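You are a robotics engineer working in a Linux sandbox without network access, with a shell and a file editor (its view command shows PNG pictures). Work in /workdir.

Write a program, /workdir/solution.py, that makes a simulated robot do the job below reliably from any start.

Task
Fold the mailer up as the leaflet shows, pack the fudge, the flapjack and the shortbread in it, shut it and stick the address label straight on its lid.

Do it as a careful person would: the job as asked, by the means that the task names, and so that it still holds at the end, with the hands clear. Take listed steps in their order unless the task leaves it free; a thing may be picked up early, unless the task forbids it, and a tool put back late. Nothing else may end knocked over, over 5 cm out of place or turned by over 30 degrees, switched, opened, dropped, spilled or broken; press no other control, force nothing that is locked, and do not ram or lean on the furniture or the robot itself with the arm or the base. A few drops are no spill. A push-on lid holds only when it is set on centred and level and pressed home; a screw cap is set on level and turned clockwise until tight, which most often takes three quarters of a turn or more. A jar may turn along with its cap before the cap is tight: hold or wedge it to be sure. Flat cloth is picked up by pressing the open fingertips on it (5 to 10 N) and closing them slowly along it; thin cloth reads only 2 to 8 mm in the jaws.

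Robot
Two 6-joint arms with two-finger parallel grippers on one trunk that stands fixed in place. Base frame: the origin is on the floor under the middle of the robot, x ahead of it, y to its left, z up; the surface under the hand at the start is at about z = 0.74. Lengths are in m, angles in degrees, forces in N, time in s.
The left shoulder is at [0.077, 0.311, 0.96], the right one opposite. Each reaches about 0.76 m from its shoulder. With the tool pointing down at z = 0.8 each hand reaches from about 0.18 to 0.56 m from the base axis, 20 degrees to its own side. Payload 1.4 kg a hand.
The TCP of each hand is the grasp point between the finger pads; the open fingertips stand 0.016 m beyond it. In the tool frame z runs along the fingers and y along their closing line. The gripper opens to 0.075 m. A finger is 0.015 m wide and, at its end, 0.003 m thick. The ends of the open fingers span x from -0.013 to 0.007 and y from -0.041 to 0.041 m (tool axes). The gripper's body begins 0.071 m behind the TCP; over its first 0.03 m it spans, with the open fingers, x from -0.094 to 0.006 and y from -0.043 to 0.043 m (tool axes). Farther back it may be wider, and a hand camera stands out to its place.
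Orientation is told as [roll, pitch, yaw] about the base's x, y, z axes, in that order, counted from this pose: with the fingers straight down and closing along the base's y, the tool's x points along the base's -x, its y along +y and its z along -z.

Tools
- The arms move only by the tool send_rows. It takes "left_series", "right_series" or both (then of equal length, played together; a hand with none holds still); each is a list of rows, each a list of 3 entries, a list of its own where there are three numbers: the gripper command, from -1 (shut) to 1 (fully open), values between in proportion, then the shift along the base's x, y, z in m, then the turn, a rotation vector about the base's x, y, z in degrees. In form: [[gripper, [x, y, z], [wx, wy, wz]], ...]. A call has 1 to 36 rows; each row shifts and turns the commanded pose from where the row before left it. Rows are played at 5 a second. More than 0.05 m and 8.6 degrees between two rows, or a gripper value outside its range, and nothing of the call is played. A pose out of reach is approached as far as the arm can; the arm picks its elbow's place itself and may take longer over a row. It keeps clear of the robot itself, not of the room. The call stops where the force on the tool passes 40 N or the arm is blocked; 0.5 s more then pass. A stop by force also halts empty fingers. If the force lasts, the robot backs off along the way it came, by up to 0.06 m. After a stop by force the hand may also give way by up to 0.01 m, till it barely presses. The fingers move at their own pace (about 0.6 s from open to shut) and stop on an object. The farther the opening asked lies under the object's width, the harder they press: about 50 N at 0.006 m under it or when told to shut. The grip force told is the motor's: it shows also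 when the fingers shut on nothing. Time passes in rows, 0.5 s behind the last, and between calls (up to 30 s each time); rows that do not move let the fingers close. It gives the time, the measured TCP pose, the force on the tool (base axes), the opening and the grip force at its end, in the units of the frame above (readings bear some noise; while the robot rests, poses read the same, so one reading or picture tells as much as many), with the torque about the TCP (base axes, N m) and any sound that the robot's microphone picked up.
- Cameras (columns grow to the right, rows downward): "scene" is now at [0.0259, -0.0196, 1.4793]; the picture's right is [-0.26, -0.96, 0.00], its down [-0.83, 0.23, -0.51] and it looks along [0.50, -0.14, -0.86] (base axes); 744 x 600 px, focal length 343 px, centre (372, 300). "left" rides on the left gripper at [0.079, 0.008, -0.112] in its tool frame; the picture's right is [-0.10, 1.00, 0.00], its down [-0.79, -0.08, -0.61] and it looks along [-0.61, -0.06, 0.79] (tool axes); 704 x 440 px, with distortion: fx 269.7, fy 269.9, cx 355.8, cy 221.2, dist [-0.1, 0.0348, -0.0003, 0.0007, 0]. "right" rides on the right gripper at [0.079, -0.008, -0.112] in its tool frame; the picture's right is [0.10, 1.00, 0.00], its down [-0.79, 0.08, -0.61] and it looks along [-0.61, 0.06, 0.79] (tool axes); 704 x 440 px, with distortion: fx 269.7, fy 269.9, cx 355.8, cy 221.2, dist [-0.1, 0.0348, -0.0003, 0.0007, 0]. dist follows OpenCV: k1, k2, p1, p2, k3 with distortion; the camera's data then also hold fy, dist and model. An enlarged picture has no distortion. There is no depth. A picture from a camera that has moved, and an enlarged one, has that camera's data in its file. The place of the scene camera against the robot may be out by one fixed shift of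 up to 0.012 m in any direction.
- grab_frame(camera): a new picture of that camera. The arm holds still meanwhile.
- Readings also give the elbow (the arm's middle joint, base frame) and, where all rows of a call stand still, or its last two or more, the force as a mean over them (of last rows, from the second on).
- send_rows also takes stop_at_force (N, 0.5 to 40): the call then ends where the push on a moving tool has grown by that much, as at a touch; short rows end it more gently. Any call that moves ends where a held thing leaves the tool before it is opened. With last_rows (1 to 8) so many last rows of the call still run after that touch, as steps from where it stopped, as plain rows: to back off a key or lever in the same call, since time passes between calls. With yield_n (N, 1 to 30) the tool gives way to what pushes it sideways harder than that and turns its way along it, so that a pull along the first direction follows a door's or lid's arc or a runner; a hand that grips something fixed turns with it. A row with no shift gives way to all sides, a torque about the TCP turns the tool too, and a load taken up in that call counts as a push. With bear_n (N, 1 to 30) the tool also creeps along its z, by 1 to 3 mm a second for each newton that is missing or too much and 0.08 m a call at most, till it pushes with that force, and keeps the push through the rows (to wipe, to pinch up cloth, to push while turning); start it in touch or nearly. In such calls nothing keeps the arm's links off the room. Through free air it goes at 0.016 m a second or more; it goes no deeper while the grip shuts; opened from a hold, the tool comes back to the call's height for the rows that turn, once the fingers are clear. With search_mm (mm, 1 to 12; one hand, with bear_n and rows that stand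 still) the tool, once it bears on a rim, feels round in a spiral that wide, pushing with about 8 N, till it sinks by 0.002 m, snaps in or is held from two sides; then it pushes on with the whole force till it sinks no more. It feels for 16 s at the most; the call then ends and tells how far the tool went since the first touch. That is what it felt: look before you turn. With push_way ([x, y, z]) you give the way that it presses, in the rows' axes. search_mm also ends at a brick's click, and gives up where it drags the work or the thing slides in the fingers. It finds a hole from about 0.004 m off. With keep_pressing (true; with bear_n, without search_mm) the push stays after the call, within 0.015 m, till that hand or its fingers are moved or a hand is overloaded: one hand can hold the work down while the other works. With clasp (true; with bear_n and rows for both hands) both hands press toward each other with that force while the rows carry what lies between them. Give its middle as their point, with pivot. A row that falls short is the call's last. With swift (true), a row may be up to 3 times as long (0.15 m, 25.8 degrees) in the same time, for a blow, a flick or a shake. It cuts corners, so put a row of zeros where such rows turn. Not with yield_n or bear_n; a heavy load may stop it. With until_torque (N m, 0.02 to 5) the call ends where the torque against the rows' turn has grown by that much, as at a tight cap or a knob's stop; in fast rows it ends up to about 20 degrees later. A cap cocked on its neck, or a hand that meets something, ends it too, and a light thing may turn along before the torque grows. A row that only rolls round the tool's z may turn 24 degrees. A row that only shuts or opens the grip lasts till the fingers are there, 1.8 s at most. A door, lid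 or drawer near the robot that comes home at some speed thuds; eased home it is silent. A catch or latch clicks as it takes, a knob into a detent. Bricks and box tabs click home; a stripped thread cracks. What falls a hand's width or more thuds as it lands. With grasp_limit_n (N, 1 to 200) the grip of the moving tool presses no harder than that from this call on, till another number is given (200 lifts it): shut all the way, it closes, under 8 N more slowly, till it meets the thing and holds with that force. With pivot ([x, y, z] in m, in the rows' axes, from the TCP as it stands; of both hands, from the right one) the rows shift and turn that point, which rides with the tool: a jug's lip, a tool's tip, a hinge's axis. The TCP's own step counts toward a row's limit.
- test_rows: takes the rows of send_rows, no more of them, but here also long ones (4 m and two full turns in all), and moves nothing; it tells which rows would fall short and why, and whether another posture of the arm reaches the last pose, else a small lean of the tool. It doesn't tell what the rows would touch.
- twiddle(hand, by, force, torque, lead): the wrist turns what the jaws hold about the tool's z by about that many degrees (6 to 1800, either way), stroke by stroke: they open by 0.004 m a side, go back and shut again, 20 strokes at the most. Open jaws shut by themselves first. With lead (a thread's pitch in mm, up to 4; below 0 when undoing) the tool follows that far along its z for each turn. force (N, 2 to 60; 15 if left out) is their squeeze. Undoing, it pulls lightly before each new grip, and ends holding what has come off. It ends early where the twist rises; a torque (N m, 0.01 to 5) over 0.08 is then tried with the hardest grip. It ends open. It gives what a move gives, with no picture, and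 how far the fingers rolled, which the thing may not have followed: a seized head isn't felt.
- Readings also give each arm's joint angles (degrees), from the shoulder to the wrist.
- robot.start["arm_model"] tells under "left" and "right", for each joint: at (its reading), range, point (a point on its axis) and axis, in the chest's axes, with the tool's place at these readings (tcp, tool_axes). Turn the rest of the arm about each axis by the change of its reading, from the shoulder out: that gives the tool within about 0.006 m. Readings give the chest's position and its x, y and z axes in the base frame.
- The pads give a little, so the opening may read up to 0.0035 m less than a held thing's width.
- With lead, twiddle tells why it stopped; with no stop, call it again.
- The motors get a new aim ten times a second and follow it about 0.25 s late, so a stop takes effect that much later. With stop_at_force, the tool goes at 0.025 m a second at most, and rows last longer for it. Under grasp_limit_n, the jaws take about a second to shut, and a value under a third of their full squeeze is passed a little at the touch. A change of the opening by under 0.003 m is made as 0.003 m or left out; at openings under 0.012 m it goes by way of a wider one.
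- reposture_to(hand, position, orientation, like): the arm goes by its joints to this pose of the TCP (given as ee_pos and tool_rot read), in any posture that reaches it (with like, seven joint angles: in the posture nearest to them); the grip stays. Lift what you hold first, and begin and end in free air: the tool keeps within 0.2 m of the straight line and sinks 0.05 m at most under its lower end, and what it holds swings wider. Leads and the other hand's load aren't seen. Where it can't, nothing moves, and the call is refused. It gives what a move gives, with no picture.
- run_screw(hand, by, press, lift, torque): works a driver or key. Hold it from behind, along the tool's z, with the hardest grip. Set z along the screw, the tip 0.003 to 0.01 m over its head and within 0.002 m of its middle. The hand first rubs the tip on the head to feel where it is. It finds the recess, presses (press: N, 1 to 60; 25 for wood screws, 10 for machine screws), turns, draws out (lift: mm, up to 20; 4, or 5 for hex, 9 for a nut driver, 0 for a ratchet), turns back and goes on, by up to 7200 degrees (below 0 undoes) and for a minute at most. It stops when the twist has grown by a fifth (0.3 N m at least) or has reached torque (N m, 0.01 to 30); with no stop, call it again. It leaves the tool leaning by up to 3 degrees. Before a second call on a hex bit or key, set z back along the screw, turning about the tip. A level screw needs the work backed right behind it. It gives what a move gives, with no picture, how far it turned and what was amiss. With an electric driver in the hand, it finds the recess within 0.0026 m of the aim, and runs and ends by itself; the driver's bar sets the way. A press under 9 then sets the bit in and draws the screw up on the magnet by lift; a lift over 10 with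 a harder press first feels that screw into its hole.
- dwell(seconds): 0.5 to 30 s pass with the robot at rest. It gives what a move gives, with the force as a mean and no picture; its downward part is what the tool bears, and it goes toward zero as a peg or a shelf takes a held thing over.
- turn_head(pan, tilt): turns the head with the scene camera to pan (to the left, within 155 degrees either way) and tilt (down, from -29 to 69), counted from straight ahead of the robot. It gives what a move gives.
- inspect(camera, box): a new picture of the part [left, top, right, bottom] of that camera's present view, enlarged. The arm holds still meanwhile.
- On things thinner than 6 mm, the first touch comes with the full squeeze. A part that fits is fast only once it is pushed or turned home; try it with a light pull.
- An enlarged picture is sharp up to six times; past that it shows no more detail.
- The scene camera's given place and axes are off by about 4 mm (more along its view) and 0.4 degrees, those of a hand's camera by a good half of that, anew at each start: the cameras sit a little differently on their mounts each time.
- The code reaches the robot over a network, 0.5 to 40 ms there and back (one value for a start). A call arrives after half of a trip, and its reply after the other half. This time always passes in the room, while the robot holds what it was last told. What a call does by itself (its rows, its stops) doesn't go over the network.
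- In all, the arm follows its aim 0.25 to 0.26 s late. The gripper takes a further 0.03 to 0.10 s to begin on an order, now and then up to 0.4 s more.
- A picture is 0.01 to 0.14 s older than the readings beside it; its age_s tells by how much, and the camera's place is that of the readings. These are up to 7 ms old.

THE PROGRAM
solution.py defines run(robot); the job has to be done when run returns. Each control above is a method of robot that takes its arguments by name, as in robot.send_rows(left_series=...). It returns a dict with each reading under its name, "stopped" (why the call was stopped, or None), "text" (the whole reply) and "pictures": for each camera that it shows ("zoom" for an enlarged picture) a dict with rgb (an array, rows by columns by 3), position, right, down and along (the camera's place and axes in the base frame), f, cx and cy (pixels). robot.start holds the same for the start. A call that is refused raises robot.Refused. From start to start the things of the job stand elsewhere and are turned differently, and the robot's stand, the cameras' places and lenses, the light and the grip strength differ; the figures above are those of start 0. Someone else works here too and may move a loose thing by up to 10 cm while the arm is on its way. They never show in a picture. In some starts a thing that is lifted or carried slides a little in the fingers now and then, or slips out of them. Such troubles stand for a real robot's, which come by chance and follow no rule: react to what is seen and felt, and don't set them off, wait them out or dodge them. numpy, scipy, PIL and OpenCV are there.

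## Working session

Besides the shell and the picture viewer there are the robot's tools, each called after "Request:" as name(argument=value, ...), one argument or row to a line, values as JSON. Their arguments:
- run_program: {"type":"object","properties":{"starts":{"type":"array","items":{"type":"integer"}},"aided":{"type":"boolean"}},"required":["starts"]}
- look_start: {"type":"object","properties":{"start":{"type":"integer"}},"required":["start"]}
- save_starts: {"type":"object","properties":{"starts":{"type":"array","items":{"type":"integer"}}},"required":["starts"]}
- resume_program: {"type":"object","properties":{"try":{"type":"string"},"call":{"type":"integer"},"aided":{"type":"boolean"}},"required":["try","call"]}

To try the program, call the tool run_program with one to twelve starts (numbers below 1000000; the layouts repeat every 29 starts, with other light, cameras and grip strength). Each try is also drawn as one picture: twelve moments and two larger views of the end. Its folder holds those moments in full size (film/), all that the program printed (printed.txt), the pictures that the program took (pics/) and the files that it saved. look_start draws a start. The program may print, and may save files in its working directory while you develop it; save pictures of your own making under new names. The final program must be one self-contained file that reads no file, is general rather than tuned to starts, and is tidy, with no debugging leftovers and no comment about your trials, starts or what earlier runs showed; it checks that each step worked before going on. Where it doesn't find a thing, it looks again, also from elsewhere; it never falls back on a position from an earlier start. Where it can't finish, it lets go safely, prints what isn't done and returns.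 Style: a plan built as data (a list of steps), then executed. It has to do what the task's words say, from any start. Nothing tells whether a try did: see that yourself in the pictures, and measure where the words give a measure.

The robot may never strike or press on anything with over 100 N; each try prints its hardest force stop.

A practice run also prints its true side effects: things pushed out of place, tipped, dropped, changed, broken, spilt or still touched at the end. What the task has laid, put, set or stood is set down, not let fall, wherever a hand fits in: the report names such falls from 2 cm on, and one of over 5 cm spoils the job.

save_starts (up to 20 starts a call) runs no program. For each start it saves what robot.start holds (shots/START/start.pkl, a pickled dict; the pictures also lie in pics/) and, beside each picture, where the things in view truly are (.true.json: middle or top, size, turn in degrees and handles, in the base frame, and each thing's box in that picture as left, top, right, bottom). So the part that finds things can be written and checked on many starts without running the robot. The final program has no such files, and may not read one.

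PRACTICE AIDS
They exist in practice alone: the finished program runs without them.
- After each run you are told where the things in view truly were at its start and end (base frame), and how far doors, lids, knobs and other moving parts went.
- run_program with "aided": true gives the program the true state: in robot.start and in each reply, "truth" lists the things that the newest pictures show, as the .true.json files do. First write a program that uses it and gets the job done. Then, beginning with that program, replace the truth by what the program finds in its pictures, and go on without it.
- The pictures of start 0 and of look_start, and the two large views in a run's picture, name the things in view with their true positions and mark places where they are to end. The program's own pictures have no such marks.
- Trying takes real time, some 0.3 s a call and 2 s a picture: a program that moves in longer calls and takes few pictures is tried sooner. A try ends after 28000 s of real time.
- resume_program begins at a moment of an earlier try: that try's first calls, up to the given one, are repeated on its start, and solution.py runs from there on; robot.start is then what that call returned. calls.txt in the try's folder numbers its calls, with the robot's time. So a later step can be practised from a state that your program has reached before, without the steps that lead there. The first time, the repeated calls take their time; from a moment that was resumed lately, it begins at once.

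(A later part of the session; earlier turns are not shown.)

```bash
cd /workdir && sed -n 1,400p src/d_job.py
```

```text
# ---------------------------------------------------------------- the job
WORK_X = 368
WALL = 68.7
LID, FLAP = 131, 249.4
LID_TOP, LABEL_X = 70, 20
DROOP = 33                  # the label's slope as it is brought over the lid
CARRY = 42                  # the fingers' height with a sweet, just clear of the other sweets
FRONT_GUESSES = [dict(front=angle) for angle in (0., 18., 33., 48.)]
SOLE = V(.7, 0, 18.5)       # on the level of the fingers' lowest corner, under the middle of a sweet that is held at 30 degrees


def finger(hand, width):
    """The tip of the finger that faces the lid, when the hand stands over the front wall with its camera outward."""
    return V(-2, -SIDE[hand] * (width / 2 + 1.5), 16)


class Job(Rig):
    def survey(self):
        """Finds the mailer, learns the arms' errors on it, and notes what stands round it."""
        self.park()
        self.take(self.robot.turn_head(pan=0, tilt=60))
        self.find_blank(ez=10, wx=.4, wy=.4)
        self.calibrate()
        self.stand_aside(*SIDE)
        sweets, label = [self.locate_sweet(name) for name in TINTS], self.locate_label()
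        self.blocks = [Block(sweet.middle, sweet.way, size) for sweet in sweets for size in (V(120, 88, BOARD), SWEET + BOARD * Z)]
        self.blocks.append(Block(label.middle + 38 * label.way, label.way, FEEDER))
        self.park()

    def recover(self):
        """Lets go of everything, and finds out how the mailer lies."""
        for hand in list(self.grips):
            with suppress(Trouble):
                self.release_front(hand)
        if self.holds_sweet():
            with suppress(Trouble):
                self.move({'left': [self.now('left', SOLE).moved((CARD - self.now('left', SOLE).point[2]) * Z)]}, step=10, stop_at_force=15)
        self.withdraw()
        if self.rolled:
            self.look()
        elif self.blocks:
            self.look([{}] + FRONT_GUESSES + [dict(front=65.)], front=6, back=8)

    def locate_sweet(self, name):
        return self.search(name, 'left', lambda view, centre, radius: find_sweet(view, name, centre, radius, TABLE + BOARD), V(440, 270), 360)

    def locate_label(self):
        return self.search('label', 'right', lambda view, centre, radius: find_label(view, centre, radius, TABLE + FEEDER[2]), V(410, -400), 280)

    # ------------------------------------------------------------ the front and back walls
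    def front_pinch(self, hand, x, lean, tilt, width, press=17, jaws=None):
        """One fingertip in the front crease, with the jaws that wide."""
        s = SIDE[hand]
        R = spin(X, -tilt) @ spin(Y, s * lean) @ axes(-Z, s * X)
        return Aim(V(s * x, FRONT + 1.5, CARD), R, width if jaws is None else jaws, finger(hand, width) + 7 * X, -press * Z)

    def best_pinch(self):
        """The hand, the place along the front wall and the least lean that reach it well; and how well they do."""
        def ease(style):
            return self.ease(style[0], [self.front_pinch(*style, -2, OPEN).moved(-6 * Y), self.front_pinch(*style, -2, OPEN, 0).moved(70 * Z),
                                        self.front_pinch(*style, 50, 64)])

        style = max(((hand, x, lean) for lean in (15, 25) for x in (40, -40, 70, -70) for hand in SIDE), key=lambda style: min(ease(style), 6))
        return style, ease(style)

    def drag(self, y):
        """Drags the flat mailer toward the working place under two fingertips."""
        hand = 'left' if self.box['y'] > 0 else 'right'
        on = Aim(V(SIDE[hand] * 30, -20, CARD), spin(Y, SIDE[hand] * 25) @ axes(-Z, SIDE[hand] * X), OPEN, TIP + 7 * X)
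        by = np.clip(V(WORK_X + 35 - self.box['x'], y - self.box['y'], 0), -50, 50) @ self.frame.R
        pull = 5 * unit(by) - 14 * Z
        self.move({hand: [on.moved(70 * Z), on.moved(15 * Z)]})
        self.move({hand: [on, on._replace(force=-7 * Z), on._replace(force=-14 * Z), on._replace(force=pull), on.moved(by, force=pull)]}, step=10, rest=1)
        self.move({hand: [on.moved(by, force=-7 * Z), on.moved(by), on.moved(by + 80 * Z)]})
        self.park(hand)

    def work_lane(self):
        """The y at which the flat mailer can be drawn near and swung up."""
        return self.lane(WORK_X, -70, [(243 * s, y, z) for s in (1, -1) for y, z in ((-120, 0), (-90, 0), (70, 0), (95, 50))] + [(-258, -10, 16)])

    def hover_over_front(self):
        """Brings a hand over the front wall of the flat mailer. Gives how it is to pinch it."""
        for _ in range(6):
            share = self.find_blank()
            expected, (style, ease) = self.frame, self.best_pinch()
            if ease < 2:
                self.drag(self.work_lane())
                continue
            self.move({style[0]: [self.front_pinch(*style, -2, OPEN, 0).moved(up * Z) for up in (100, 55)]}, rest=1)
            if self.look() > .8 * share and norm(self.frame.origin - expected.origin) < 8 and self.frame.R[0] @ expected.R[0] > cos(4):
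                return style
            self.park(style[0])
        raise Trouble('no hand has got over the front wall')

    def tip_front(self, style, dip):
        """Pinches the front wall from its crease to its edge, with the outer finger dipped, and tips it up by one stroke."""
        hand, front = style[0], self.box['front']

        def pinch(*how, **more):
            return self.front_pinch(*style, *how, **more)

        self.forget_trim(hand)
        self.move({hand: [pinch(-2, OPEN, 0).moved(14 * Z)]})
        self.settle(hand)
        self.move({hand: [pinch(-dip, OPEN, press) for press in (0, 6, 12, 17)]}, step=7, rest=1)
        self.move({hand: [pinch(-dip, WALL * cos(front) + 1, jaws=44)]}, rest=5, grasp_limit_n=14)
        span = self.arm[hand].width
        for tilt, rest in ((12, 10), (17, 10), (23, 8), (30, 5), (50, 1)) if front < 10 else ((50, 1),):      # a flat crease is given time to yield
            self.move({hand: [pinch(tilt, span, jaws=44)]}, turn=4.5, rest=rest)
            if front < 28 and self.arm[hand].width < 52:
                break
        else:
            self.box['front'] = 21 + .6 * front
        back = .7 * tilt
        self.move({hand: [pinch(back, span, 12, 44), pinch(back, OPEN, 12), pinch(back, OPEN, 8), pinch(back / 3, OPEN, 3),
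                          pinch(-2, OPEN, 0).moved(55 * Z)]}, rest=1)

    def raise_front(self):
        """Tips the front wall up till it can be taken by its faces."""
        style = self.hover_over_front()
        for dip in (3, 4, 3, 5, 2, 4, 3, 3):
            self.look_down(style[0], [{}] + FRONT_GUESSES, front=6)
            if self.box['front'] > 38:
                break
            self.tip_front(style, dip if self.box['front'] < 10 else 2)
        self.move({style[0]: [self.aim(style[0]).moved(50 * Z)]})
        if self.box['front'] < 34:
            raise Trouble('the front wall does not come up')

    def draw_in(self):
        """Draws the mailer by its front wall to the working place, and squares it there."""
        if self.box['front'] < 34:
            self.raise_front()
        y = self.work_lane()

        def ease(style):
            aims = [self.wall_pinch(*style, OPEN, 5), self.wall_pinch(*style, 0), self.wall_pinch(*style, OPEN, 5).moved(70 * Z)]
            return min(self.ease(style[0], aims), self.ease(style[0], aims, frame_at(WORK_X, y)))

        styles = [(hand, x, 10, lean) for hand in (self.nearer_hand(y), *SIDE) for lean in (25, 35, 45) for x in (70, 40, -40, -70)]
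        style = max(styles, key=lambda style: min(ease(style), 3))
        self.park(OTHER[style[0]])
        self.grip_front(*style)
        self.slide(style[0], x=WORK_X, y=y, yaw=-90)
        if style != styles[0]:
            self.free_front()

    def wall_pinch(self, hand, x, z, lean, width, gap=0):
        """Fingers astride the upright front wall, with the one inside at a gap from it."""
        s = SIDE[hand]
        return Aim(V(s * x, FRONT + 3 + gap, z), spin(X, -3) @ spin(Y, s * lean) @ axes(-Z, s * X), width, finger(hand, max(width, CARD)))

    def grip_front(self, hand, x, z, lean):
        """Sets one fingertip in the front crease and closes the other on the wall, which stands it upright."""
        def pinch(*how):
            return self.wall_pinch(hand, x, z, lean, *how)

        wide = 30 if self.rolled else OPEN
        self.forget_trim(hand)
        self.move({hand: [pinch(wide, 5).moved((130 - z) * Z), pinch(wide, 5).moved((80 - z) * Z)]})
        self.move({hand: [pinch(wide, 5)] + [pinch(width) for width in np.arange(wide - 12, 8, -7)] + [pinch(0)]}, step=25, rest=2, grasp_limit_n=200)
        self.box['front'] = 93.
        self.attach(hand, 'front')
        self.box['front'] = 90.
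        self.check_card('the front wall', hand)
        self.move({hand: [self.carry(hand)]})

    def release_front(self, hand):
        """Opens the outer finger only, so that the wall springs back without moving the mailer, and lifts the hand."""
        inner = self.aim(hand).about(finger(hand, CARD))._replace(force=np.zeros(3))
        self.box['front'] = (46., 84., 89.)[len(self.rolled)]
        del self.grips[hand]
        widths = np.arange(13, 30 if self.rolled else OPEN, 8)
        self.move({hand: [inner.moved(min(width / 8, 5) * Y, width=width, at=finger(hand, width)) for width in widths]}, rest=1)
        self.move({hand: [self.aim(hand).moved(V(SIDE[hand] * 20, 0, 105 - inner.point[2]))]})

    def hold_front(self, hand, lean=32):
        """Has that hand hold the front wall, unless it does so firmly already."""
        if hand not in self.grips or self.arm[hand].squeeze < 25:
            self.free_front()
            self.look(front=5, back=10, lid=6)
            self.grip_front(hand, *((50, 40, 40) if self.rolled else (70, 10, lean)))

    def free_front(self):
        for hand in list(self.grips):
            self.release_front(hand)
        self.park()

    def let_go(self, hand, back):
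        """Opens the jaws and draws them off along the fingers."""
        free = self.aim(hand)._replace(width=30, force=np.zeros(3))
        self.move({hand: [free]}, rest=1)
        self.move({hand: [free.moved(-back * free.R[:, 2])]})

    def slide(self, hand, **place):
        """Draws the mailer over the table by the wall in that hand."""
        start, end = (V(box['x'], box['y'], box['yaw']) for box in (self.box, dict(self.box, **place)))
        path = [self.carry(hand, x=x, y=y, yaw=yaw).moved(8 * Z) for x, y, yaw in (start, self.waypoint(start, end), end)]
        self.move({hand: path + [self.carry(hand, **place)]}, step=25, turn=4, rest=1)
        self.box.update(place)
        self.shift((self.now(hand).point - self.aim(hand).point) * V(1, 1, 0))

    @staticmethod
    def nearer_hand(y):
        return 'left' if y > 8 else 'right'

    def fold_back(self):
        """Pins the back wall to the table, and swings the base over it by the front wall."""
        hand = next(iter(self.grips), self.nearer_hand(self.box['y']))
        other, s = OTHER[hand], SIDE[hand]
        if self.box['back'] > 45:
            return
        self.hold_front(hand, 25)
        self.slide(hand, x=308, yaw=-90)

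        def swing(up, wall, across, along):
            force = across * V(0, sin(up), cos(up)) + along * V(0, cos(up), -sin(up))
            return self.carry(hand, pitch=-up, front=wall - up).moved(2 * BACK * V(0, 1 - cos(up), sin(up)), force=force)

        pin = Aim(V(-s * 70, BACK + 56, CARD), spin(X, -12) @ spin(Y, -s * 25) @ axes(-Z, -s * X))
        self.move({other: [pin.moved(V(-s * 25, -10, 80)), pin.moved(15 * Z)]})
        self.move({other: [pin, pin._replace(force=-14 * Z)]}, step=8, rest=1)
        self.move({hand: [swing(up, 90 + up / 8, 2 + up / 30, 1) for up in (15, 30, 45, 60, 75, 93)]}, step=20, rest=1)
        self.insist(hand, Y, slacken=False)
        self.move({hand: [swing(93, 101, self.aim(hand).force[1], 12)]}, rest=1)
        self.insist(hand, Y, most=4, slacken=False)
        across = self.aim(hand).force[1] - 12 * cos(93)
        self.move({other: [pin, pin.moved(V(-s * 20, 10, 30)), pin.moved(V(-s * 120, 10, 130))]})
        self.move({hand: [swing(up, 102, across, along) for up, along in ((102, 10), (115, 7), (128, 5), (140, 5))]}, step=20, rest=1)
        self.wait(10)
        back = (125, 2.5, 3), (105, 1.5, 3), (85, 0, 2), (60, 0, 0), (40, 0, 0), (20, 0, 0), (6, 0, 0)
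        self.move({hand: [swing(up, 90 + up / 12, across, along) for up, across, along in back]}, step=20, rest=1)
        self.box['back'] = 65.
        self.slide(hand, x=WORK_X + 7)
        self.park(other)
        self.look([dict(back=back) for back in (65., 45., 20.)], back=6, lid=3, front=3, bearL=5, bearR=5)
        if self.box['back'] < 45:
            raise Trouble('the back wall has not stayed up')

    def set_back(self):
        """Bends the back wall nearly flat onto the base by its ear, so that it stays upright afterwards."""
        hand, other, s, ear = 'left', 'right', -1, 'bearL'
        grip = Aim(V(s * 130, BACK + 44, CARD / 2), axes(V(-s * cos(55), -sin(55), 0), Y))

        def bend(wall, kink=0, force=0):
            return self.on(ear, grip, back=wall, **{ear: -kink}).about(TIP - 20 * Z)._replace(force=-force * Z)

        self.hold_front(other)
        self.slide(other, x=WORK_X + 7, y=self.lane(WORK_X + 7, self.box['y'], [(s * 268, y, 42) for y in (-20, 10, 40)]), yaw=-90)
        astride = bend(self.box['back'] + 7)._replace(width=40)
        self.move({hand: [astride.moved(V(s * 90, 0, 70)), astride.moved(-45 * astride.R[:, 2])]})
        self.settle(hand)
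        self.move({hand: [astride, astride._replace(width=0)]}, step=15, rest=1, grasp_limit_n=200)
        self.check_card('the back ear', hand)
        self.release_front(other)
        self.park(other)
        arc = (80, 0, 4), (100, 0, 6), (120, 0, 8), (138, 14, 12), (147, 34, 16), (155, 54, 19)
        self.move({hand: [bend(*each) for each in arc]}, turn=5, rest=1)
        self.insist(hand, -Z, 2, 6)
        self.wait(10)
        self.move({hand: [bend(wall, kink, force / 2) for wall, kink, force in arc[-2:1:-1]] + [bend(105), bend(90)]}, turn=5, rest=1)
        self.let_go(hand, 60)
        self.move({hand: [self.aim(hand).moved(V(s * 90, -20, 40))]})
        self.park()
        self.box.update(front=42., **{ear: -20.})
        self.look([dict(back=back) for back in (90., 75.)], back=6, lid=3, front=8, bearL=8, bearR=8)
        if self.box['back'] < 78:
            raise Trouble('the back wall does not stand upright')

    # ------------------------------------------------------------ the side walls
    def fold_ears(self, hand):
        """Brings that side of the mailer where the hand has room, and turns its two ears in."""
        s, side, other = SIDE[hand], 'LR'[SIDE[hand] > 0], OTHER[hand]
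        self.hold_front(other)
        reach = [(s * x, y, z) for x, z in ((256, 16), (322, 60)) for y in (-40, 0, 30)]
        self.slide(other, x=380, y=self.lane(380, 0 if s > 0 else self.box['y'], reach), yaw=-90)
        self.look(back=5, lid=3, **{'bear' + side: 10})
        self.fold_ear(hand, 'back')
        if s < 0:
            self.draw_back_up(hand)
        self.fold_ear(hand, 'front')
        self.park(hand)
        self.look(back=5, lid=3, **{'bear' + side: 10, 'fear' + side: 10})

    def fold_ear(self, hand, wall):
        """Pushes an ear well past square with the shut fingers."""
        s = SIDE[hand]
        name = wall[0] + 'ear' + 'LR'[s > 0]

        def push(angle, off=5, force=0):
            face = self.on(name, Aim(V(s * 140, (BACK + 32) * (1 if wall == 'back' else -1), -off), np.eye(3), force=force * Z), **{name: angle})
            if wall == 'front':
                return face._replace(R=spin(Y, s * 38) @ axes(-Z, s * X))
            return face._replace(R=spin(Z, -s * .4 * angle) @ spin(Y, s * 42) @ axes(-Z, -Y))

        first = int(min(self.box[name], 0))
        start = push(first, 22)
        self.move({hand: [start.moved(V(s * 70, 0, 90)), start.moved(V(s * 30, 0, 30)), start]})
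        self.move({hand: [push(angle, force=.5 + angle / 100) for angle in np.linspace(first, 144 if wall == 'back' else 134, 13)]}, rest=1)
        self.wait(4)
        self.move({hand: [push(angle, off) for angle, off in ((130, 5), (110, 8), (90, 14), (80, 24))]})
        self.move({hand: [self.aim(hand).moved(V(s * 50, -30 * (wall == 'back'), 70))]})
        self.box[name] = 80.

    def draw_back_up(self, hand):
        """Draws the back wall upright by its folded ear."""
        grip = Aim(V(SIDE[hand] * 97, BACK + 31, 33), axes(V(0, -cos(46), -sin(46)), Z))
        astride = self.on('back', grip, back=78).moved(SIDE[hand] * 4 * X, width=42)
        self.move({hand: [astride.moved(-70 * astride.R[:, 2]), astride]})
        self.move({hand: [self.on('back', grip, back=78)]}, rest=2, grasp_limit_n=200)
        self.move({hand: [self.on('back', grip, back=angle) for angle in (84, 96)]}, turn=4, rest=2)
        self.move({hand: [self.on('back', grip, back=88)]})
        self.let_go(hand, 70)

    @staticmethod
    def over_side(hand, x, z, lean, width=0, inward=0, down=0, finger=-1):
        """The hand across its side wall, with the inner (-1) or outer (1) fingertip that far out and up."""
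        s = SIDE[hand]
        R = spin(X, 15) @ spin(Y, s * lean) @ axes(-Z, -Y)
        at = V(-2, np.sign(R[0, 1]) * s * finger * (width / 2 + 1.5 * (finger < 0)), 16)
        return Aim(V(s * x, -20, z), R, width, at, V(-s * inward, 0, -down))

    def roll_side(self, hand):
        """Lifts a side wall and rolls it over the ears, with one finger on each of its halves."""
        s, side, other = SIDE[hand], 'LR'[SIDE[hand] > 0], OTHER[hand]
        halves = [name + side for name in ('outer', 'top', 'inner')]

        def tip(*how):
            return self.over_side(hand, *how)

        def astride(z, width, inward, down, lean, x=101):
            return self.over_side(hand, x, z, lean, width, inward, down, 1)

        def braced(force):
            return [self.carry(other)._replace(force=s * force * X)]

        if hand in self.rolled:
            return
        self.hold_front(other)
        if self.box[halves[0]]:
            self.look([dict(zip(halves, angles)) for angles in ((0., 0., 0.), (25., 25., 15.), (45., 48., 45.))], **dict.fromkeys(halves, 10))
        flat = self.box[halves[0]] < 25
        self.box.update(dict.fromkeys(halves, 45.))
        if flat:
            self.move({other: [self.carry(other, roll=-s * 10).moved((98 * sin(10) + 2) * Z)], hand: [tip(262, 110, 28)]})
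            self.move({hand: [tip(259, 24, 28), tip(240, 17, 34), tip(225, 16, 42)]}, step=20)
            self.move({hand: [tip(217, 52, 48)], other: [self.carry(other)]}, step=15)
            path = [tip(185, 80, 48, 20, 1, -1), tip(140, 98, 40, 50, 2.5, -.5), tip(92, 108, 25, 70, 4, 0), tip(68, 100, 18, 70, 5, 3)]
        else:
            self.move({hand: [astride(z, OPEN, 0, 0, 55, 195) for z in (110, 32)]})
            path = [astride(32, OPEN, 1, 0, 55, 140), astride(40, OPEN, 3, 0, 50, 106), astride(52, OPEN, 4, 3, 30, 106)]
        self.move({hand: path + [tip(52, 84, 14, 66, 5, 6), tip(50, 68, 12, 62, 4, 7)], other: braced(2)}, step=12, rest=1)
        self.move({hand: [astride(54, 46, 8, 8, 8), astride(42, 40, 8, 10, 3)], other: braced(4)}, step=6, rest=1)
        self.move({hand: [astride(28, 34, 8, 10, 2), astride(16, 32, 8, 7, 2)]}, step=6, rest=1)
        self.latch(hand)
        self.rolled.append(hand)
        self.box.update(dict.fromkeys(halves + ['fear' + side, 'bear' + side], 90.), back=89.)
        self.move({hand: [self.aim(hand)._replace(width=22)]}, rest=2, grasp_limit_n=200)
        self.let_go(hand, 80)

    def latch(self, hand):
        """Squeezes the rolled wall, and slides down it with a light grip, which draws its tabs into the slots."""
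        def astride(z, width, inward, down):
            return self.over_side(hand, 101, z, 0, width, inward, down, 1)

        shut, clicks = astride(18, 9, 0, 0)._replace(width=0), self.clicks
        for grip in (13, 17, 10, 13):
            self.insist(hand, -Z, 4, 6, False)
            self.move({hand: [astride(16, 20, 6, 3), shut], OTHER[hand]: [self.carry(OTHER[hand])]}, step=6, rest=4, grasp_limit_n=200)
            if self.arm[hand].width < 7:
                raise Trouble('the side wall is not in the jaws')
            if self.arm[hand].width < 11:
                self.move({hand: [shut]}, rest=3, grasp_limit_n=grip)
                for force in (10, 18, 24, 30):
                    if self.clicks < clicks + 2 and self.now(hand).point[2] > 8:
                        self.move({hand: [shut._replace(force=-force * Z)]}, rest=2)
                self.move({hand: [shut.moved((self.now(hand).point - shut.point) * Z, force=-3 * Z)]}, rest=1)
            if self.clicks > clicks:
                return
            self.move({hand: [astride(16, 26, 6, 3)]}, rest=2, grasp_limit_n=200)
        raise Trouble('the tabs have not clicked into their slots')

    def seat_side(self, hand):
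        """Presses a side wall home by its ridge."""
        s = SIDE[hand]
        ridge = Aim(V(s * 93, -12, 71), spin(Y, s * 10) @ axes(-Z, s * X), 40)
        self.move({hand: [ridge.moved(V(s * 10, -10, 28)), ridge.moved(12 * Z)]})
        self.move({hand: [ridge._replace(force=-force * Z) for force in (0, 7, 14, 20)]}, step=8, rest=3)
        self.move({hand: [ridge, ridge.moved(V(s * 10, -10, 40))]})
        self.park(hand)
        if self.clicks < 2 * len(self.rolled):
            raise Trouble('one tab has not clicked into its slot')

    # ------------------------------------------------------------ packing
    def bring_to_sweets(self):
        self.hold_front('left')
        nearest = min(block.middle[1] for block in self.blocks[:-1])
        self.slide('left', x=380, y=self.lane(380, np.clip(nearest - 280, -60, 40)), yaw=-90)
        self.free_front()
```

```bash
cd /workdir && sed -n 400,800p src/d_job.py
```

```text
        self.free_front()
        self.look(back=2, lid=8, flap=5)

    def astride_sweet(self, sweet):
        """An aim astride a sweet that leans along it, as it must to fit in the mailer later; None if it is out of reach."""
        way = sweet.way * np.sign(sweet.way[1])
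        for lean in (0, 4, -4, 8, -8):
            for end in (1, -1):
                R = spin(way, -lean) @ axes(-Z * cos(30) - end * way * sin(30), end * way)
                aim = self.frame.into(Aim(sweet.middle, R, 72, SOLE))
                if self.ease('left', [aim.moved(-20 * Z), aim.moved(75 * Z)]) > 1.5:
                    return aim

    def draw_near(self, sweet):
        """Hooks a sweet that lies too far off and draws it toward the robot."""
        out = unit(cross(sweet.way, Z) * np.sign(sweet.way[1]))
        hook = self.frame.into(Aim(sweet.middle + 38 * out, axes(out * sin(42) - Z * cos(42), -out), 0, TIP + 7 * X))
        by = -80 * out @ self.frame.R
        self.move({'left': [hook.moved(by + 90 * Z), hook.moved(30 * Z)]})
        self.settle('left')
        self.move({'left': [hook, hook.moved(by), hook.moved(by * .85 + 25 * Z), hook.moved(by + 110 * Z)]}, step=12)
        self.stand_aside('left')

    def pick(self, name):
        """Takes a sweet by its long sides. Gives how high above its foot the fingers hold it."""
        hand, sweet = 'left', self.locate_sweet(name)
        for _ in range(4):
            grip = self.astride_sweet(sweet)
            if not grip:
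                self.draw_near(sweet)
                sweet = self.locate_sweet(name)
                continue
            self.move({hand: [grip.moved(90 * Z), grip.moved(60 * Z)]}, rest=1)
            expected, sweet = sweet, find_sweet(self.hand_view(hand), name, sweet.middle, 170, TABLE + BOARD)
            if not sweet:
                raise Trouble(f'the {name} is not under the hand')
            grip = self.astride_sweet(sweet)
            if grip and norm(sweet.middle - expected.middle) < 12 and abs(sweet.way @ expected.way) > cos(10):
                break
        else:
            raise Trouble(f'the hand has not got over the {name}')
        self.move({hand: [grip.moved(22 * Z)]})
        self.settle(hand)
        self.move({hand: [grip, grip.moved(-22 * Z)]}, step=10, rest=1)
        floor = self.now(hand).point[2]
        if floor > BOARD + 9:
            raise Trouble(f'the fingers have not got past the {name}')
        grip = grip.moved((floor + 5 - grip.point[2]) * Z)
        self.move({hand: [grip.moved(4 * Z), grip]})
        self.move({hand: [grip._replace(width=0)]}, rest=3, grasp_limit_n=12)
        height = self.now(hand).point[2] - floor
        self.check_held(name)
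        self.move({hand: [grip.moved((CARRY - grip.point[2]) * Z, width=0)]})
        self.check_held(name)
        return height

    def holds_sweet(self):
        arm = self.arm['left']
        return not arm.aim.width and abs(arm.width - SWEET[1]) < 7 and arm.squeeze > 3

    def check_held(self, name):
        if not self.holds_sweet() or self.arm['left'].squeeze < 9:
            raise Trouble(f'the {name} is not firmly in the jaws')

    def packed(self, name):
        return share_inside(self.zoom(self.frame.origin, 190), name, self.frame) > .3

    def pack(self, name, x):
        """Lays a sweet in the mailer, that far from its middle. The last one goes between the others, which the fingers cannot pass."""
        hand = 'left'
        self.stand_aside(hand)
        if self.packed(name):
            return
        height = self.pick(name)
        inside = Aim(V(x, 3, CARD + height if x else CARD + SWEET[2] + 3), axes(V(0, sin(30), -cos(30)), -Y), 0, SOLE)
        beside = max((inside._replace(point=V(-225, y, CARRY)) for y in range(-20, 70, 10)), key=lambda aim: min(self.ease(hand, [aim]), 8))
        self.move({hand: [beside]})
        self.check_held(name)
        self.look(lid=8)
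        low, high, over = (inside._replace(point=point) for point in (V(-195, 0, CARRY + 12), V(-160, -8, 94), V(x, -5, 98)))
        self.move({hand: [low, high, over, over, inside.moved(25 * Z)]}, step=45)
        if self.holds_sweet():
            self.settle(hand)
            self.move({hand: [inside.moved(-2 * Z)]}, step=10, rest=1)
            self.move({hand: [inside._replace(width=55)]}, rest=2)
            self.move({hand: [inside.moved(25 * Z, width=55)]}, step=12)
        self.leave_box()
        if not self.packed(name):
            raise Trouble(f'the {name} is not in the mailer')

    def spread(self):
        """Parts the first two sweets with the opening jaws."""
        hand = 'left'
        inside = Aim(V(0, 13, CARD + 3), axes(V(0, sin(38), -cos(38)), -Y), 0, TIP + 7 * X)
        self.move({hand: [inside.moved(V(-150, -40, 110)), inside.moved(V(0, -20, 100)), inside.moved(28 * Z)]}, rest=1)
        self.settle(hand)
        self.move({hand: [inside]}, step=10, rest=1, grasp_limit_n=200)
        self.move({hand: [inside._replace(width=width) for width in (12, 22, 32, 40, 46)]}, rest=1)
        self.move({hand: [inside.moved(25 * Z, width=42)]}, step=12)
        self.leave_box()

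    def leave_box(self):
        now = self.aim('left')
        above = now.moved(V(0, -15, 105 - now.point[2]))
        self.move({'left': [above, above.moved(V(-170, -20, 20))]})

    # ------------------------------------------------------------ shutting
    def bring_to_hands(self):
        self.hold_front('right')
        self.slide('right', x=450, y=self.lane(450, -25), yaw=-90)
        self.free_front()

    def fold_flap(self, hand='right'):
        """Takes the tuck flap by its faces and tips it past square, bearing down on the lid so that the mailer stays put."""
        self.look(lid=8, flap=5)
        s, upright = SIDE[hand], 90 - self.box['back']

        def hold(angle, lid=0, width=0, force=0):
            grip = Aim(V(s * 22, FLAP + 44, CARD / 2), axes(V(-s * sin(33), -cos(33), 0), s * X), width)
            return self.on('flap', grip, lid=upright + lid, flap=angle)._replace(force=-force * Z)

        astride = hold(16, self.box['lid'] - upright, 50).moved(12 * Y)
        self.move({hand: [astride.moved(V(s * 70, -50, 70)), astride.moved(-45 * astride.R[:, 2])]})
        self.settle(hand)
        self.move({hand: [astride, astride.moved(-6 * Y, width=28), hold(12, 4)]}, step=12, rest=2, grasp_limit_n=200)
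        self.check_card('the tuck flap', hand)
        self.move({hand: [hold(35, 0, 0, 3), hold(60, -3, 0, 5), hold(80, -6, 0, 5), hold(98, -10, 0, 5)]}, turn=5, rest=1)
        self.wait(6)
        self.move({hand: [hold(78, -4, 0, 3), hold(56), hold(56, 0, 24), hold(56, 0, 24)]})
        free = self.aim(hand)
        self.move({hand: [free.moved(-35 * free.R[:, 2]), free.moved(V(s * 120, -40, 50))]})
        self.box.update(lid=upright + 2, flap=53.)
        self.park()

    def wing_grip(self, hand, angle, lid=0, width=0):
        s = SIDE[hand]
        wing = 'wing' + 'LR'[s > 0]
        aim = Aim(V(s * 127, LID + 78, CARD / 2), axes(V(-s * cos(37), -sin(37), 0), -Y), width, force=angle / 60 * Z * (width == 0))
        return self.on(wing, aim, **{wing: angle, 'lid': 90 - self.box['back'] + lid})

    def leave_wing(self, hand):
        s, free = SIDE[hand], self.aim(hand)._replace(width=13, force=np.zeros(3))
        clear = free.moved(-34 * free.R[:, 2] + s * 3 * X)
        self.move({hand: [free]}, rest=2)
        self.move({hand: [clear]}, step=15)
        self.move({hand: [clear.moved(V(s * 90, 10, 60), R=spin(Z, s * 45) @ spin(X, -30) @ clear.R)]})

    def lid_point(self, panel, reach, lid, flap=0):
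        """A point on the outside of the lid or its flap, that far beyond the crease between them."""
        return self.on(panel, Aim(V(8, FLAP + reach, 0), np.eye(3)), lid=lid, flap=flap).point

    @staticmethod
    def bracket(point, tilt, width, ahead, down, finger=1):
        """The right hand with its front (1) or back (-1) fingertip at that point."""
        return Aim(point, spin(X, tilt) @ spin(Y, 20) @ axes(-Z, X), width, V(-2, finger * width / 2, 18), V(0, ahead, -down))

    def tuck_wings(self):
        """Turns both wings in at once, so that the mailer itself is not turned, and leads the lid down till they are inside."""
        def both(*steps):
            return {hand: [self.wing_grip(hand, *step) for step in steps] for hand in SIDE}

        def bear(lid, down=0):
            return self.bracket(self.lid_point('flap', 12, lid, 52 + 2 * down), 0, 30, 0, down)

        self.look(lid=8, flap=12)
        astride = both((8, self.box['lid'] + self.box['back'] - 90, 44))
        self.move({hand: [aim.moved(-back * aim.R[:, 2]) for back in (90, 50)] for hand, (aim,) in astride.items()})
        self.settle(*SIDE)
        self.move({hand: [aim, aim._replace(width=0)] for hand, (aim,) in astride.items()}, step=15, rest=2, grasp_limit_n=200)
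        self.check_card('a wing', *SIDE)
        self.move(both((25,), (45,), (65,), (80,), (93,)), turn=5, rest=1)
        self.move(both((93, 12), (92, 24), (91, 33)), step=6, turn=4, rest=1)
        self.box.update(wingL=89., wingR=89., lid=31.)
        self.leave_wing('right')
        self.look(lid=4, flap=8)
        above = bear(self.box['lid'])
        self.move({'right': [above.moved(V(150, -20, 50)), above.moved(V(0, -10, 40)), above.moved(12 * Z)]})
        self.settle('right')
        self.move({'right': [above, bear(32, 2.5)]}, step=6, rest=1)
        self.leave_wing('left')
        for each in (35, 4), (42, 4), (50, 3):
            self.move({'right': [bear(*each)]}, step=5, rest=1)
        self.insist('right', -Z, 3, 4)
        self.wait(3)
        self.move({'right': [bear(40), bear(36).moved(25 * Z), bear(36).moved(V(150, -20, 50))]}, step=25)
        self.box['lid'] = 36.

    def pin_mailer(self, hand):
        """Bears on the ridge of that hand's side wall, so that the mailer does not slide."""
        s = SIDE[hand]
        for x in (93, 89, 98):
            ridge = Aim(V(s * x, -5, 72), spin(Y, s * 27) @ axes(-Z, -Y))
            self.move({hand: [ridge.moved(V(s * 50, 0, 60)), ridge.moved(V(s * 4, 0, 14))]})
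            self.settle(hand)
            self.move({hand: [ridge._replace(force=-force * Z) for force in (0, 7, 14)]}, step=8, rest=1)
            if self.now(hand).point[2] > 65:
                return
        raise Trouble('the fingers slip off the ridge')

    def unpin_mailer(self, hand):
        off = self.aim(hand)._replace(force=np.zeros(3))
        self.move({hand: [off, off.moved(V(SIDE[hand] * 15, 0, 20)), off.moved(V(SIDE[hand] * 90, 0, 70))]})

    def tuck_flap(self):
        """Folds the flap with one fingertip, and with the other on the lid lowers the flap's edge behind the front wall."""
        hand = 'right'

        def fold(lid, flap, ahead=0, down=0, reach=42):
            return self.bracket(self.lid_point('flap', reach, lid, flap), max(lid - 46, -3), 60, ahead, down)

        def press(lid, tilt, width, down):
            return self.bracket(self.lid_point('lid', -58, lid), tilt, width, 0, down, -1)

        self.look(lid=6, flap=8)
        self.pin_mailer('left')
        lid, flap = self.box['lid'] - 2, self.box['flap'] + 3
        above = fold(lid, flap)
        self.move({hand: [above.moved(45 * Z), above.moved(14 * Z)]})
        self.settle(hand)
        self.move({hand: [above]}, step=6)
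        for each in ((lid + 50) / 2, 68, 0, 2), (49, 82, 1.2, 2.5), (52, 96, 2.6, 2.8), (53, 106, 3.3, 2.8), (54, 113, 3.6, 2.8):
            self.move({hand: [fold(*each)]}, step=5, rest=1)
        self.insist(hand, Y, 3, 3)
        ahead = self.aim(hand).force[1] - 1
        for each in (59, 113, ahead, 3.5), (64, 113, ahead - .5, 4), (67, 112, ahead - 1, 4):
            self.move({hand: [fold(*each)]}, step=5, rest=1)
        self.insist(hand, -Z, 3, 3)
        for each in (69, 16, 68, 4), (73, 9, 75, 5), (80, 3, 75, 7):
            self.move({hand: [press(*each)]}, step=5, turn=4, rest=1)
        self.unpin_mailer('left')
        self.move({hand: [press(92, 0, 75, 10)]}, step=5, turn=4, rest=1)
        self.wait(10)
        light = self.aim(hand)._replace(force=np.zeros(3))
        self.move({hand: [light, light.moved(70 * Z)]}, step=15)
        self.park()
        share = self.look([dict(lid=90., flap=88.), dict(lid=75., flap=85.), dict(lid=70., flap=50.)], lid=4, flap=4)
        if share < .6 or self.box['lid'] < 86 or self.box['flap'] < 80:
            raise Trouble('the lid has not stayed shut')
        self.box.update(lid=91., flap=88.)

    # ------------------------------------------------------------ the label
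    @staticmethod
    def label_grip(y, z, pitch, slant, width=0):
        """An aim for the tip of the right hand's lower finger, in the frame of a label that lies level."""
        R = spin(X, -pitch) @ axes(V(-sin(slant), cos(slant), 0), -X)
        return Aim(V(0, y, z), R, width, V(-2, -np.sign(R[2, 1]) * width / 2, 16))

    def peel_label(self):
        """Pinches the label's overhang and peels it off the feeder. Gives the slant at which the fingers hold it."""
        hand, top = 'right', FEEDER[2]
        self.stand_aside(hand)
        label = self.locate_label()
        for _ in range(3):
            feeder = frame_at(*label.middle[:2], atan(label.way[1], label.way[0]) - 90)
            style = max(((45, 15), (45, 10), (55, 15), (45, 20), (58, 20), (45, 5), (58, 27)), key=lambda style: min(5, self.ease(
                hand, [self.label_grip(y, top + z, *style, 36) for y, z in ((-68, -17), (-70, 40), (-30, 0), (-12, 70))], feeder)))
            self.move({hand: [self.label_grip(-70, top + z, *style, 36) for z in (70, 20)]}, feeder, rest=1)
            expected, label = label, find_label(self.hand_view(hand), label.middle, 170, TABLE + top)
            if not label:
                raise Trouble('the label is not ahead of the hand')
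            if norm(label.middle - expected.middle) < 12 and label.way @ expected.way > cos(8):
                break
            self.move({hand: [self.label_grip(-70, top + 70, *style, 36)]}, feeder)
        feeder = frame_at(*label.middle[:2], atan(label.way[1], label.way[0]) - 90)
        self.move({hand: [self.label_grip(-68, top - 17, *style, 36)]}, feeder)
        self.settle(hand)
        self.move({hand: [self.label_grip(-32, top - 17, *style, 36)]}, feeder, step=12, rest=1)
        self.settle(hand)
        self.move({hand: [self.label_grip(-30, top, *style, 36)]}, feeder, step=6, rest=1)
        self.move({hand: [self.label_grip(-30, top, *style, width) for width in (30, 24, 18, 12, 0)]}, feeder, rest=2, grasp_limit_n=200)
        self.move({hand: [self.label_grip(y, top + z, *style) for y, z in ((-22, 22), (-12, 48), (-12, 70))]}, feeder, step=6, rest=1)
        self.move({hand: [self.label_grip(-12, top + 100, *style)]}, feeder)
        return style[1]

    @staticmethod
    def on_label(x, y, down=0, along=0):
        """The left hand's shut fingertips on the lid, that far from the label's middle."""
        return Aim(V(LABEL_X + x, y, LID_TOP), spin(X, 12) @ spin(Y, -45) @ axes(-Z, -Y), force=V(0, along, -down))

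    def label_on_lid(self):
        """The label as it lies on the lid, in the mailer's frame; None if it is not there."""
        self.look(lid=2)
        middle = self.frame.out(self.on_label(0, 0)).point
        label = find_label(self.zoom(middle, 130), middle, 110, middle[2])
        return label and label._replace(middle=(label.middle - self.frame.origin) @ self.frame.R, way=label.way @ self.frame.R)

    def label_in_jaws(self):
        """How far the held label lies aside of the fingertip, and by how much it is turned."""
        tip = self.arm['right'].now().point
        line = hanging_label(self.zoom(tip, 130), tip, self.frame.R, DROOP)
        if not line and self.arm['right'].width < .15:
            raise Trouble('the label is not in the jaws')
        return line or (0, 0)

    def stick_label(self):
        """Lays the label on the lid from its far end on, and pins it while the fingers slide out."""
        if self.label_on_lid():
            return
        slant, pin = self.peel_label(), self.on_label(-12, 30)
        free, aside, turned = 68, 0, 0

        def hold(rise, width=0, back=0):
            aim = self.label_grip(45 - np.sqrt(free ** 2 - min(rise, free * sin(DROOP)) ** 2) - back, LID_TOP + rise, 30, slant, width)
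            return aim._replace(point=spin(Z, -turned) @ aim.point + (LABEL_X - aside) * X, R=spin(Z, -turned) @ aim.R)

        self.look(lid=2)
        self.move({'right': [hold(100), hold(60)]}, rest=1)
        aside, turned = self.label_in_jaws()
        self.move({'right': [hold(54)]})
        self.settle('right')
        self.move({'right': [hold(rise) for rise in (free * sin(DROOP), 28, 18, 6)]}, step=6, rest=1)
        self.move({'left': [pin.moved(V(-108, 0, 110)), pin.moved(40 * Z), pin.moved(12 * Z)]})
        self.move({'left': [pin, pin._replace(force=-5 * Z)]}, step=6, rest=2)
        self.move({'right': [hold(6, 20)]}, rest=2)
        self.move({'right': [hold(6, 20, 45)]}, step=6, rest=1)
        self.move({'right': [hold(6, 20, 45).moved(V(60, -10, 70))], 'left': [pin._replace(force=-5 * Z)]})
        self.move({'left': [pin, pin.moved(70 * Z)]}, step=15)
        self.park()
        if not self.label_on_lid():
            raise Trouble('the label is not on the lid')

    def rub_label(self):
        """Rubs the label down in three strokes, while the other hand keeps the mailer in place."""
        label = self.label_on_lid()
        aside, ahead = np.clip(label.middle[:2] - V(LABEL_X, 0), -12, 12) if label else (0, 0)
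        self.pin_mailer('right')
        self.move({'left': [self.on_label(-120, 38).moved(110 * Z), self.on_label(0, 38).moved(40 * Z)]})
        for x in (0, -20, 20):
            stroke = [self.on_label(aside + x, ahead + y, *push) for y, *push in ((38, 0), (38, 5), (38, 5), (34, 5, -2), (-40, 5, -2), (-40, 5), (-40, 0))]
            self.move({'left': [stroke[0].moved(12 * Z)]})
            self.move({'left': stroke + [stroke[-1].moved(14 * Z)]}, step=10)
        self.move({'left': [self.aim('left').moved(V(-40, 0, 60))]})
        self.unpin_mailer('right')
        self.park()
        label = self.label_on_lid()
        if not label:
            raise Trouble('the label is not on the lid')
        print(f'The label lies {abs(atan(*label.way[:2])):.1f} degrees off straight.')


PLAN = (
    ('find the mailer and the things round it', Job.survey),
    ('raise the front wall', Job.raise_front),
    ('draw the mailer near', Job.draw_in),
    ('raise the back wall', Job.fold_back),
    ('crease the back wall', Job.set_back),
    ('turn in the left ears', Job.fold_ears, 'left'),
    ('roll in the left wall', Job.roll_side, 'left'),
    ('press the left wall home', Job.seat_side, 'left'),
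    ('turn in the right ears', Job.fold_ears, 'right'),
    ('roll in the right wall', Job.roll_side, 'right'),
    ('press the right wall home', Job.seat_side, 'right'),
    ('bring the mailer to the sweets', Job.bring_to_sweets),
    ('pack the fudge', Job.pack, 'fudge', 35),
    ('pack the flapjack', Job.pack, 'flapjack', -35),
    ('make room between them', Job.spread),
    ('pack the shortbread', Job.pack, 'shortbread', 0),
    ('bring the mailer between the hands', Job.bring_to_hands),
    ('fold the tuck flap', Job.fold_flap),
    ('tuck in the wings', Job.tuck_wings),
    ('tuck in the flap and shut the lid', Job.tuck_flap),
    ('stick the label on', Job.stick_label),
    ('rub the label down', Job.rub_label),
)
TRIES = 4


def attempt(job, what, step, *details):
    """Carries out a step; after trouble the hands let go and it is begun anew."""
    for _ in range(TRIES):
        try:
            step(job, *details)
            return True
        except (Trouble, job.robot.Refused) as trouble:
            print(f'Trying to {what}: {trouble}.')
            job.recover()
    return False


def run(robot):
    job = Job(robot)
    for k, step in enumerate(PLAN):
        if not attempt(job, *step):
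            print('Not done:', '; '.join(what for what, *_ in PLAN[k:]))
            return
    print('The mailer is folded, packed, shut and labelled.')
```

```bash
cd /workdir && cat src/dev.py && ./mk && ./mall
```

```text
import json, pickle, base64, traceback, time
np.set_printoptions(precision=1, suppress=True, linewidth=220)
LOG = open('log.txt', 'a')
def log(*a): print(*a, file=LOG, flush=True)
TN={'front':'front wall','back':'back wall','lid':'lid','flap':'tuck flap'}
for S_,s_ in(('R','right'),('L','left')):
    for a_,b_ in(('fear','front ear'),('bear','back ear'),('wing','lid wing'),('outer','outer wall'),('top','wall top'),('inner','inner wall')): TN[a_+S_]=s_+' '+b_
TR={'mailer '+v:k for k,v in TN.items()}
class Spy:
    def __init__(s, robot, n=0): s.r, s.n, s.start, s.Refused, s.T, s.last, s.said = robot, n, robot.start, robot.Refused, {}, None, ''
    def __getattr__(s, name):
        def call(**k):
            r = s.last = getattr(s.r, name)(**k); s.n += 1
            s.seen = r.get('truth') or []
            for x in s.seen: s.T[x['name']] = x
            if 'clock' in r: s.clock = r['clock']
            if 'click' in r.get('text','') or 'thud' in r.get('text',''): log(s.n,'  SOUND',[l for l in r['text'].split('\n') if 'click' in l or 'thud' in l],[k for k in r if 'ound' in k or 'hear' in k])
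            if r.get('stopped'): log(s.n, '  STOP', r['stopped'][:70])
            return r
        return call
    def truth(s):
        o = []
        for x in s.seen:
            if x['name'] == 'mailer': o.append('M(%d %d %d|%g t%g)' % (*(np.array(x['centre']) * 1e3 - [0, 0, 741]).round(), x['yaw'], x['tilt']))
            elif x['name'] in TINTS and 'mailer' in s.T:
                m = s.T['mailer']; v = (np.array(x['centre']) - m['centre']) * 1e3 @ spin(Z, m['yaw'])
                if norm(v) < 150: o.append('%s(%.0f %.0f %.0f|%.0f t%g)' % (x['name'][:3], *v, (x['yaw'] - m['yaw']) % 180 - 90, x.get('tilt', 0)))
            elif x['name'] == 'address label': o.append('LAB(%d %d %d|%g t%g)' % (*(np.array(x['centre']) * 1e3).round(), x['yaw'], x['tilt']) + str(x.get('foot_top_z')))
            elif 'now' in x and abs(x['now']) > 1.5: o.append('%s=%.0f' % (TR.get(x['name'], x['name']), x['now']))
        d = {x['name']: x for x in s.seen}
        if 'mailer back wall' not in d and 'mailer lid' in d and 'mailer' in d and abs(d['mailer lid']['now']) < 8:
            m = d['mailer']; v = (np.array(d['mailer lid']['centre']) - m['centre']) * 1e3
            o.append('back~%.0f' % atan(v[2], v @ spin(Z, m['yaw']) @ Y - BACK))
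        return ' '.join(o)
def brief(b): return '(%.1f %.1f|%.1f) ' % (b['x'], b['y'], b['yaw']) + ' '.join('%s=%.0f' % (k, b[k]) for k in FLAT if abs(b[k]) > 1.5)
_fit = fit
def fit(view, box, slack, *a, **k):
    r = _fit(view, box, slack, *a, **k)
    if 'ex' not in slack and slack.get('yaw') != 8 and not QUIET: log('   fit', brief(r[0]), 'q%.2f' % r[2], ' '.join('%s~%.1f' % kv for kv in r[3].items() if kv[1] > 1.5))
    return r
class Dev(Job):
    quiet = False
    def move(s, paths, *a, **k):
        import sys
        f = sys._getframe(1); s.robot.r.tag = tag = '%s:%d' % (f.f_code.co_name, f.f_lineno)
        try: return Job.move(s, paths, *a, **k)
        finally:
            r = s.robot.last; M = s.frame.R if s.box else np.eye(3)
            extra = [l[:160] for l in r['text'].split('\n') if l and not l.startswith(('left_', 'right_', 'chest', 'head', 'stopped', 'clock', 'left joints', 'right joints'))]
            o = []
            for h in paths:
                a = s.arm[h]; m = -a.miss()
                o.append(f"{h[0]} {m[:3] @ M}{m[3:] @ M} F{(a.force @ M).round().astype(int)} w{a.width:.1f}/{r[h + '_grasp_force']:.0f}")
                if LAG: o.append('lag%s' % np.round(arm_shape(h, *a.told)[0] - arm_shape(h, *a.read)[0], 2).tolist() + str(arm_shape(h, *a.read)[0].round().astype(int)))
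            if tag.split(':')[0] not in ('park', 'calibrate') or extra or LAG: log(s.robot.n, '%.0fs' % r['clock'], tag, *o, *extra, s.robot.truth())
            if f.f_code.co_name in PEEK and s.box:
                cam = PEEK[f.f_code.co_name]
                if cam == 'scene': Job.zoom(s, s.frame.origin + s.frame.R @ V(0, 20, 40), 200)
                else: s.robot.grab_frame(camera=cam if cam in SIDE else list(paths)[0])
    def zoom(s, *a):
        v = Job.zoom(s, *a); log(s.robot.n, '  zoom', s.robot.truth()); return v
    def packed(s, name):
        v = share_inside(s.zoom(s.frame.origin, 190), name, s.frame); log('   inside', name, '%.2f' % v); return v > .3
    def label_in_jaws(s):
        r = Job.label_in_jaws(s); log('   in jaws', V(*r)); return r
    def wait(s, t): Job.wait(s, t); log(s.robot.n, 'wait', t, s.robot.truth())
    def calibrate(s):
        Job.calibrate(s)
        log('cal', *[(a.offsets, a.mount) for a in s.arm.values()], s.scene_shift, brief(s.box))
    def save(s, name):
        d = {k: v for k, v in s.__dict__.items() if k not in ('robot', 'arm', 'overview')}
        d['arm'] = {h: dict(a.__dict__, aim=tuple(a.aim)) for h, a in s.arm.items()}
        d['grips'] = {h: (p, tuple(a)) for h, (p, a) in s.grips.items()}
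        d['blocks'] = [tuple(b) for b in s.blocks]
        d['overview'] = {k: v for k, v in s.overview.items() if k != 'rgb'}
        pickle.dump((s.robot.n, d), open('state_%s.pkl' % name, 'wb')); log('== saved', name, 'at call', s.robot.n, '%.0fs' % s.robot.clock, s.robot.truth())
    def load(s, blob):
        s.robot.n, d = pickle.loads(base64.b64decode(blob))
        for h, a in d.pop('arm').items(): s.arm[h].__dict__.update(a, aim=Aim(*a['aim']))
        s.rolled = [h for h in SIDE if d['box']['outer' + 'LR'[SIDE[h] > 0]] > 80]
        s.__dict__.update(d); s.blocks = [Block(*b) for b in s.blocks]; s.box = dict(FLAT, **s.box); s.grips = {h: (p, Aim(*a)) for h, (p, a) in s.grips.items()}; s.overview['rgb'] = np.zeros((600, 744, 3), np.uint8)
LAG = QUIET = False
PEEK = {}
LAST = 99
for _n in ('find_sweet', 'find_label'):
    def _w(f, n):
        def g(*a):
            r = f(*a); log('   ', n, a[1] if n == 'find_sweet' else '', r and (r.middle, round(float(atan(r.way[1], r.way[0]))), round(float(r.misfit), 1))); return r
        return g
    globals()[_n] = _w(globals()[_n], _n)
def steps(g, first):
    for k, (what, step, *details) in enumerate(PLAN):
        if not first <= k <= LAST: continue
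        def spied(job, *d):
            try: step(job, *d)
            except Exception as e: log('!! step', k, what, [(f.name, f.lineno) for f in traceback.extract_tb(e.__traceback__)][1:], repr(e)[:200]); raise
        if not attempt(g, what, spied, *details): return log('GAVE UP at', k)
        g.save('%02d' % k)
def run(robot):
    g = DEV(Spy(robot))
    try:
        if STATE: g.load(STATE)
        main(g)
    except Exception:
        import sys; e = sys.exc_info(); log('EXC', [(f.name, f.lineno) for f in traceback.extract_tb(e[2])], repr(e[1])); print(repr(e[1]))
def main(g): steps(g, FIRST)
DEV = Dev
0 489s ('left', 40, 25) 15; grip('right', 70, 10, 25); 02 y-72; 04 y-72; 05 y-72; 08 y0; 11 y-32
1 483s ('right', 70, 15) 13; grip('right', 70, 10, 25); room 33/-6/-6; 02 y4; room -6/-6/11; room 11/-6/-6; room -6/-6/7; 04 y-24; 05 y-24; 08 y28; 11 y12
2 487s ('right', -40, 15) 5; grip('right', 70, 10, 25); 02 y-112; 04 y-112; 05 y-116; 08 y0; 11 y-60
3 490s ('left', -70, 25) 5; grip('right', 70, 10, 25); 02 y-60; 04 y-60; 05 y-60; 08 y16; 11 y32
4 510s ('left', 40, 15) 14; grip('right', 70, 10, 25); 02 y-52; 04 y-52; 05 y-52; 08 y0; 11 y4; HOOK; HOOK
5 487s ('right', -40, 15) 15; grip('right', 70, 10, 25); 02 y-140; 04 y-140; 05 y-140; 08 y0; 11 y-60
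     set_back:1118 l sweets=-5
6 487s ('left', -40, 15) 14; grip('right', 70, 10, 25); 02 y-24; 04 y-28; 05 y-28; 08 y56; 11 y8
     set_back:1118 l sweets=-1
7 496s ('left', 70, 25) -1; DRAG; ('right', 40, 15) 8; grip('right', 70, 10, 25); 02 y-144; 04 y-144; 05 y-144; 08 y-12; 11 y-60
     set_back:1118 l sweets=-11 l board=0
8 492s ('left', -70, 15) -13; DRAG; ('right', 70, 15) 6; grip('right', 70, 10, 25); 02 y-48; 04 y-48; 05 y-48; 08 y32; 11 y32
9 482s ('right', 40, 15) 9; grip('right', 70, 10, 25); 02 y-72; 04 y-72; 05 y-72; 08 y-0; 11 y8
10 491s ('right', -70, 15) -5; DRAG; ('right', 70, 15) 7; grip('right', 70, 10, 25); 02 y-4; 04 y0; 05 y0; 08 y76; 11 y40
11 491s ('right', 70, 25) -15; DRAG; ('right', 70, 15) 6; grip('right', 70, 10, 25); 02 y-80; 04 y-80; 05 y-80; 08 y0; 11 y-28
     set_back:1118 l sweets=1
12 488s ('left', 40, 15) 20; grip('right', 70, 10, 25); 02 y-68; 04 y-68; 05 y-68; 08 y12; 11 y12
13 489s ('left', 70, 15) 16; grip('right', 70, 10, 25); 02 y-64; 04 y-64; 05 y-64; 08 y16; 11 y-4
14 486s ('right', -40, 15) 16; grip('right', 70, 10, 25); 02 y-108; 04 y-108; 05 y-108; 08 y0; 11 y-56
     set_back:1118 l sweets=-3
15 512s ('right', 70, 25) -6; DRAG; ('right', 40, 25) 2; DRAG; ('left', 40, 25) 4; grip('right', 70, 10, 25); 02 y-100; 04 y-100; 05 y-104; 08 y0; 11 y-60
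     set_back:1118 l sweets=-2
16 508s ('right', -70, 15) 4; grip('left', 70, 10, 25); 02 y84; 04 y88; 05 y84; 08 y160; 11 y40
     slide:1059 r feeder=-6 | release_front:1034 r feeder=-6
17 496s ('right', -70, 25) 1; DRAG; ('right', 40, 15) 7; grip('right', 70, 10, 25); 02 y-12; 04 y-12; 05 y-12; 08 y68; 11 y40
18 495s ('left', -40, 15) -5; DRAG; ('left', 40, 25) 7; grip('right', 70, 10, 25); 02 y-72; 04 y-72; 05 y-72; 08 y0; 11 y16
19 488s ('left', 70, 25) 7; grip('right', 70, 10, 25); 02 y-76; 04 y-76; 05 y-84; 08 y0; 11 y-44
     set_back:1118 l sweets=2
```

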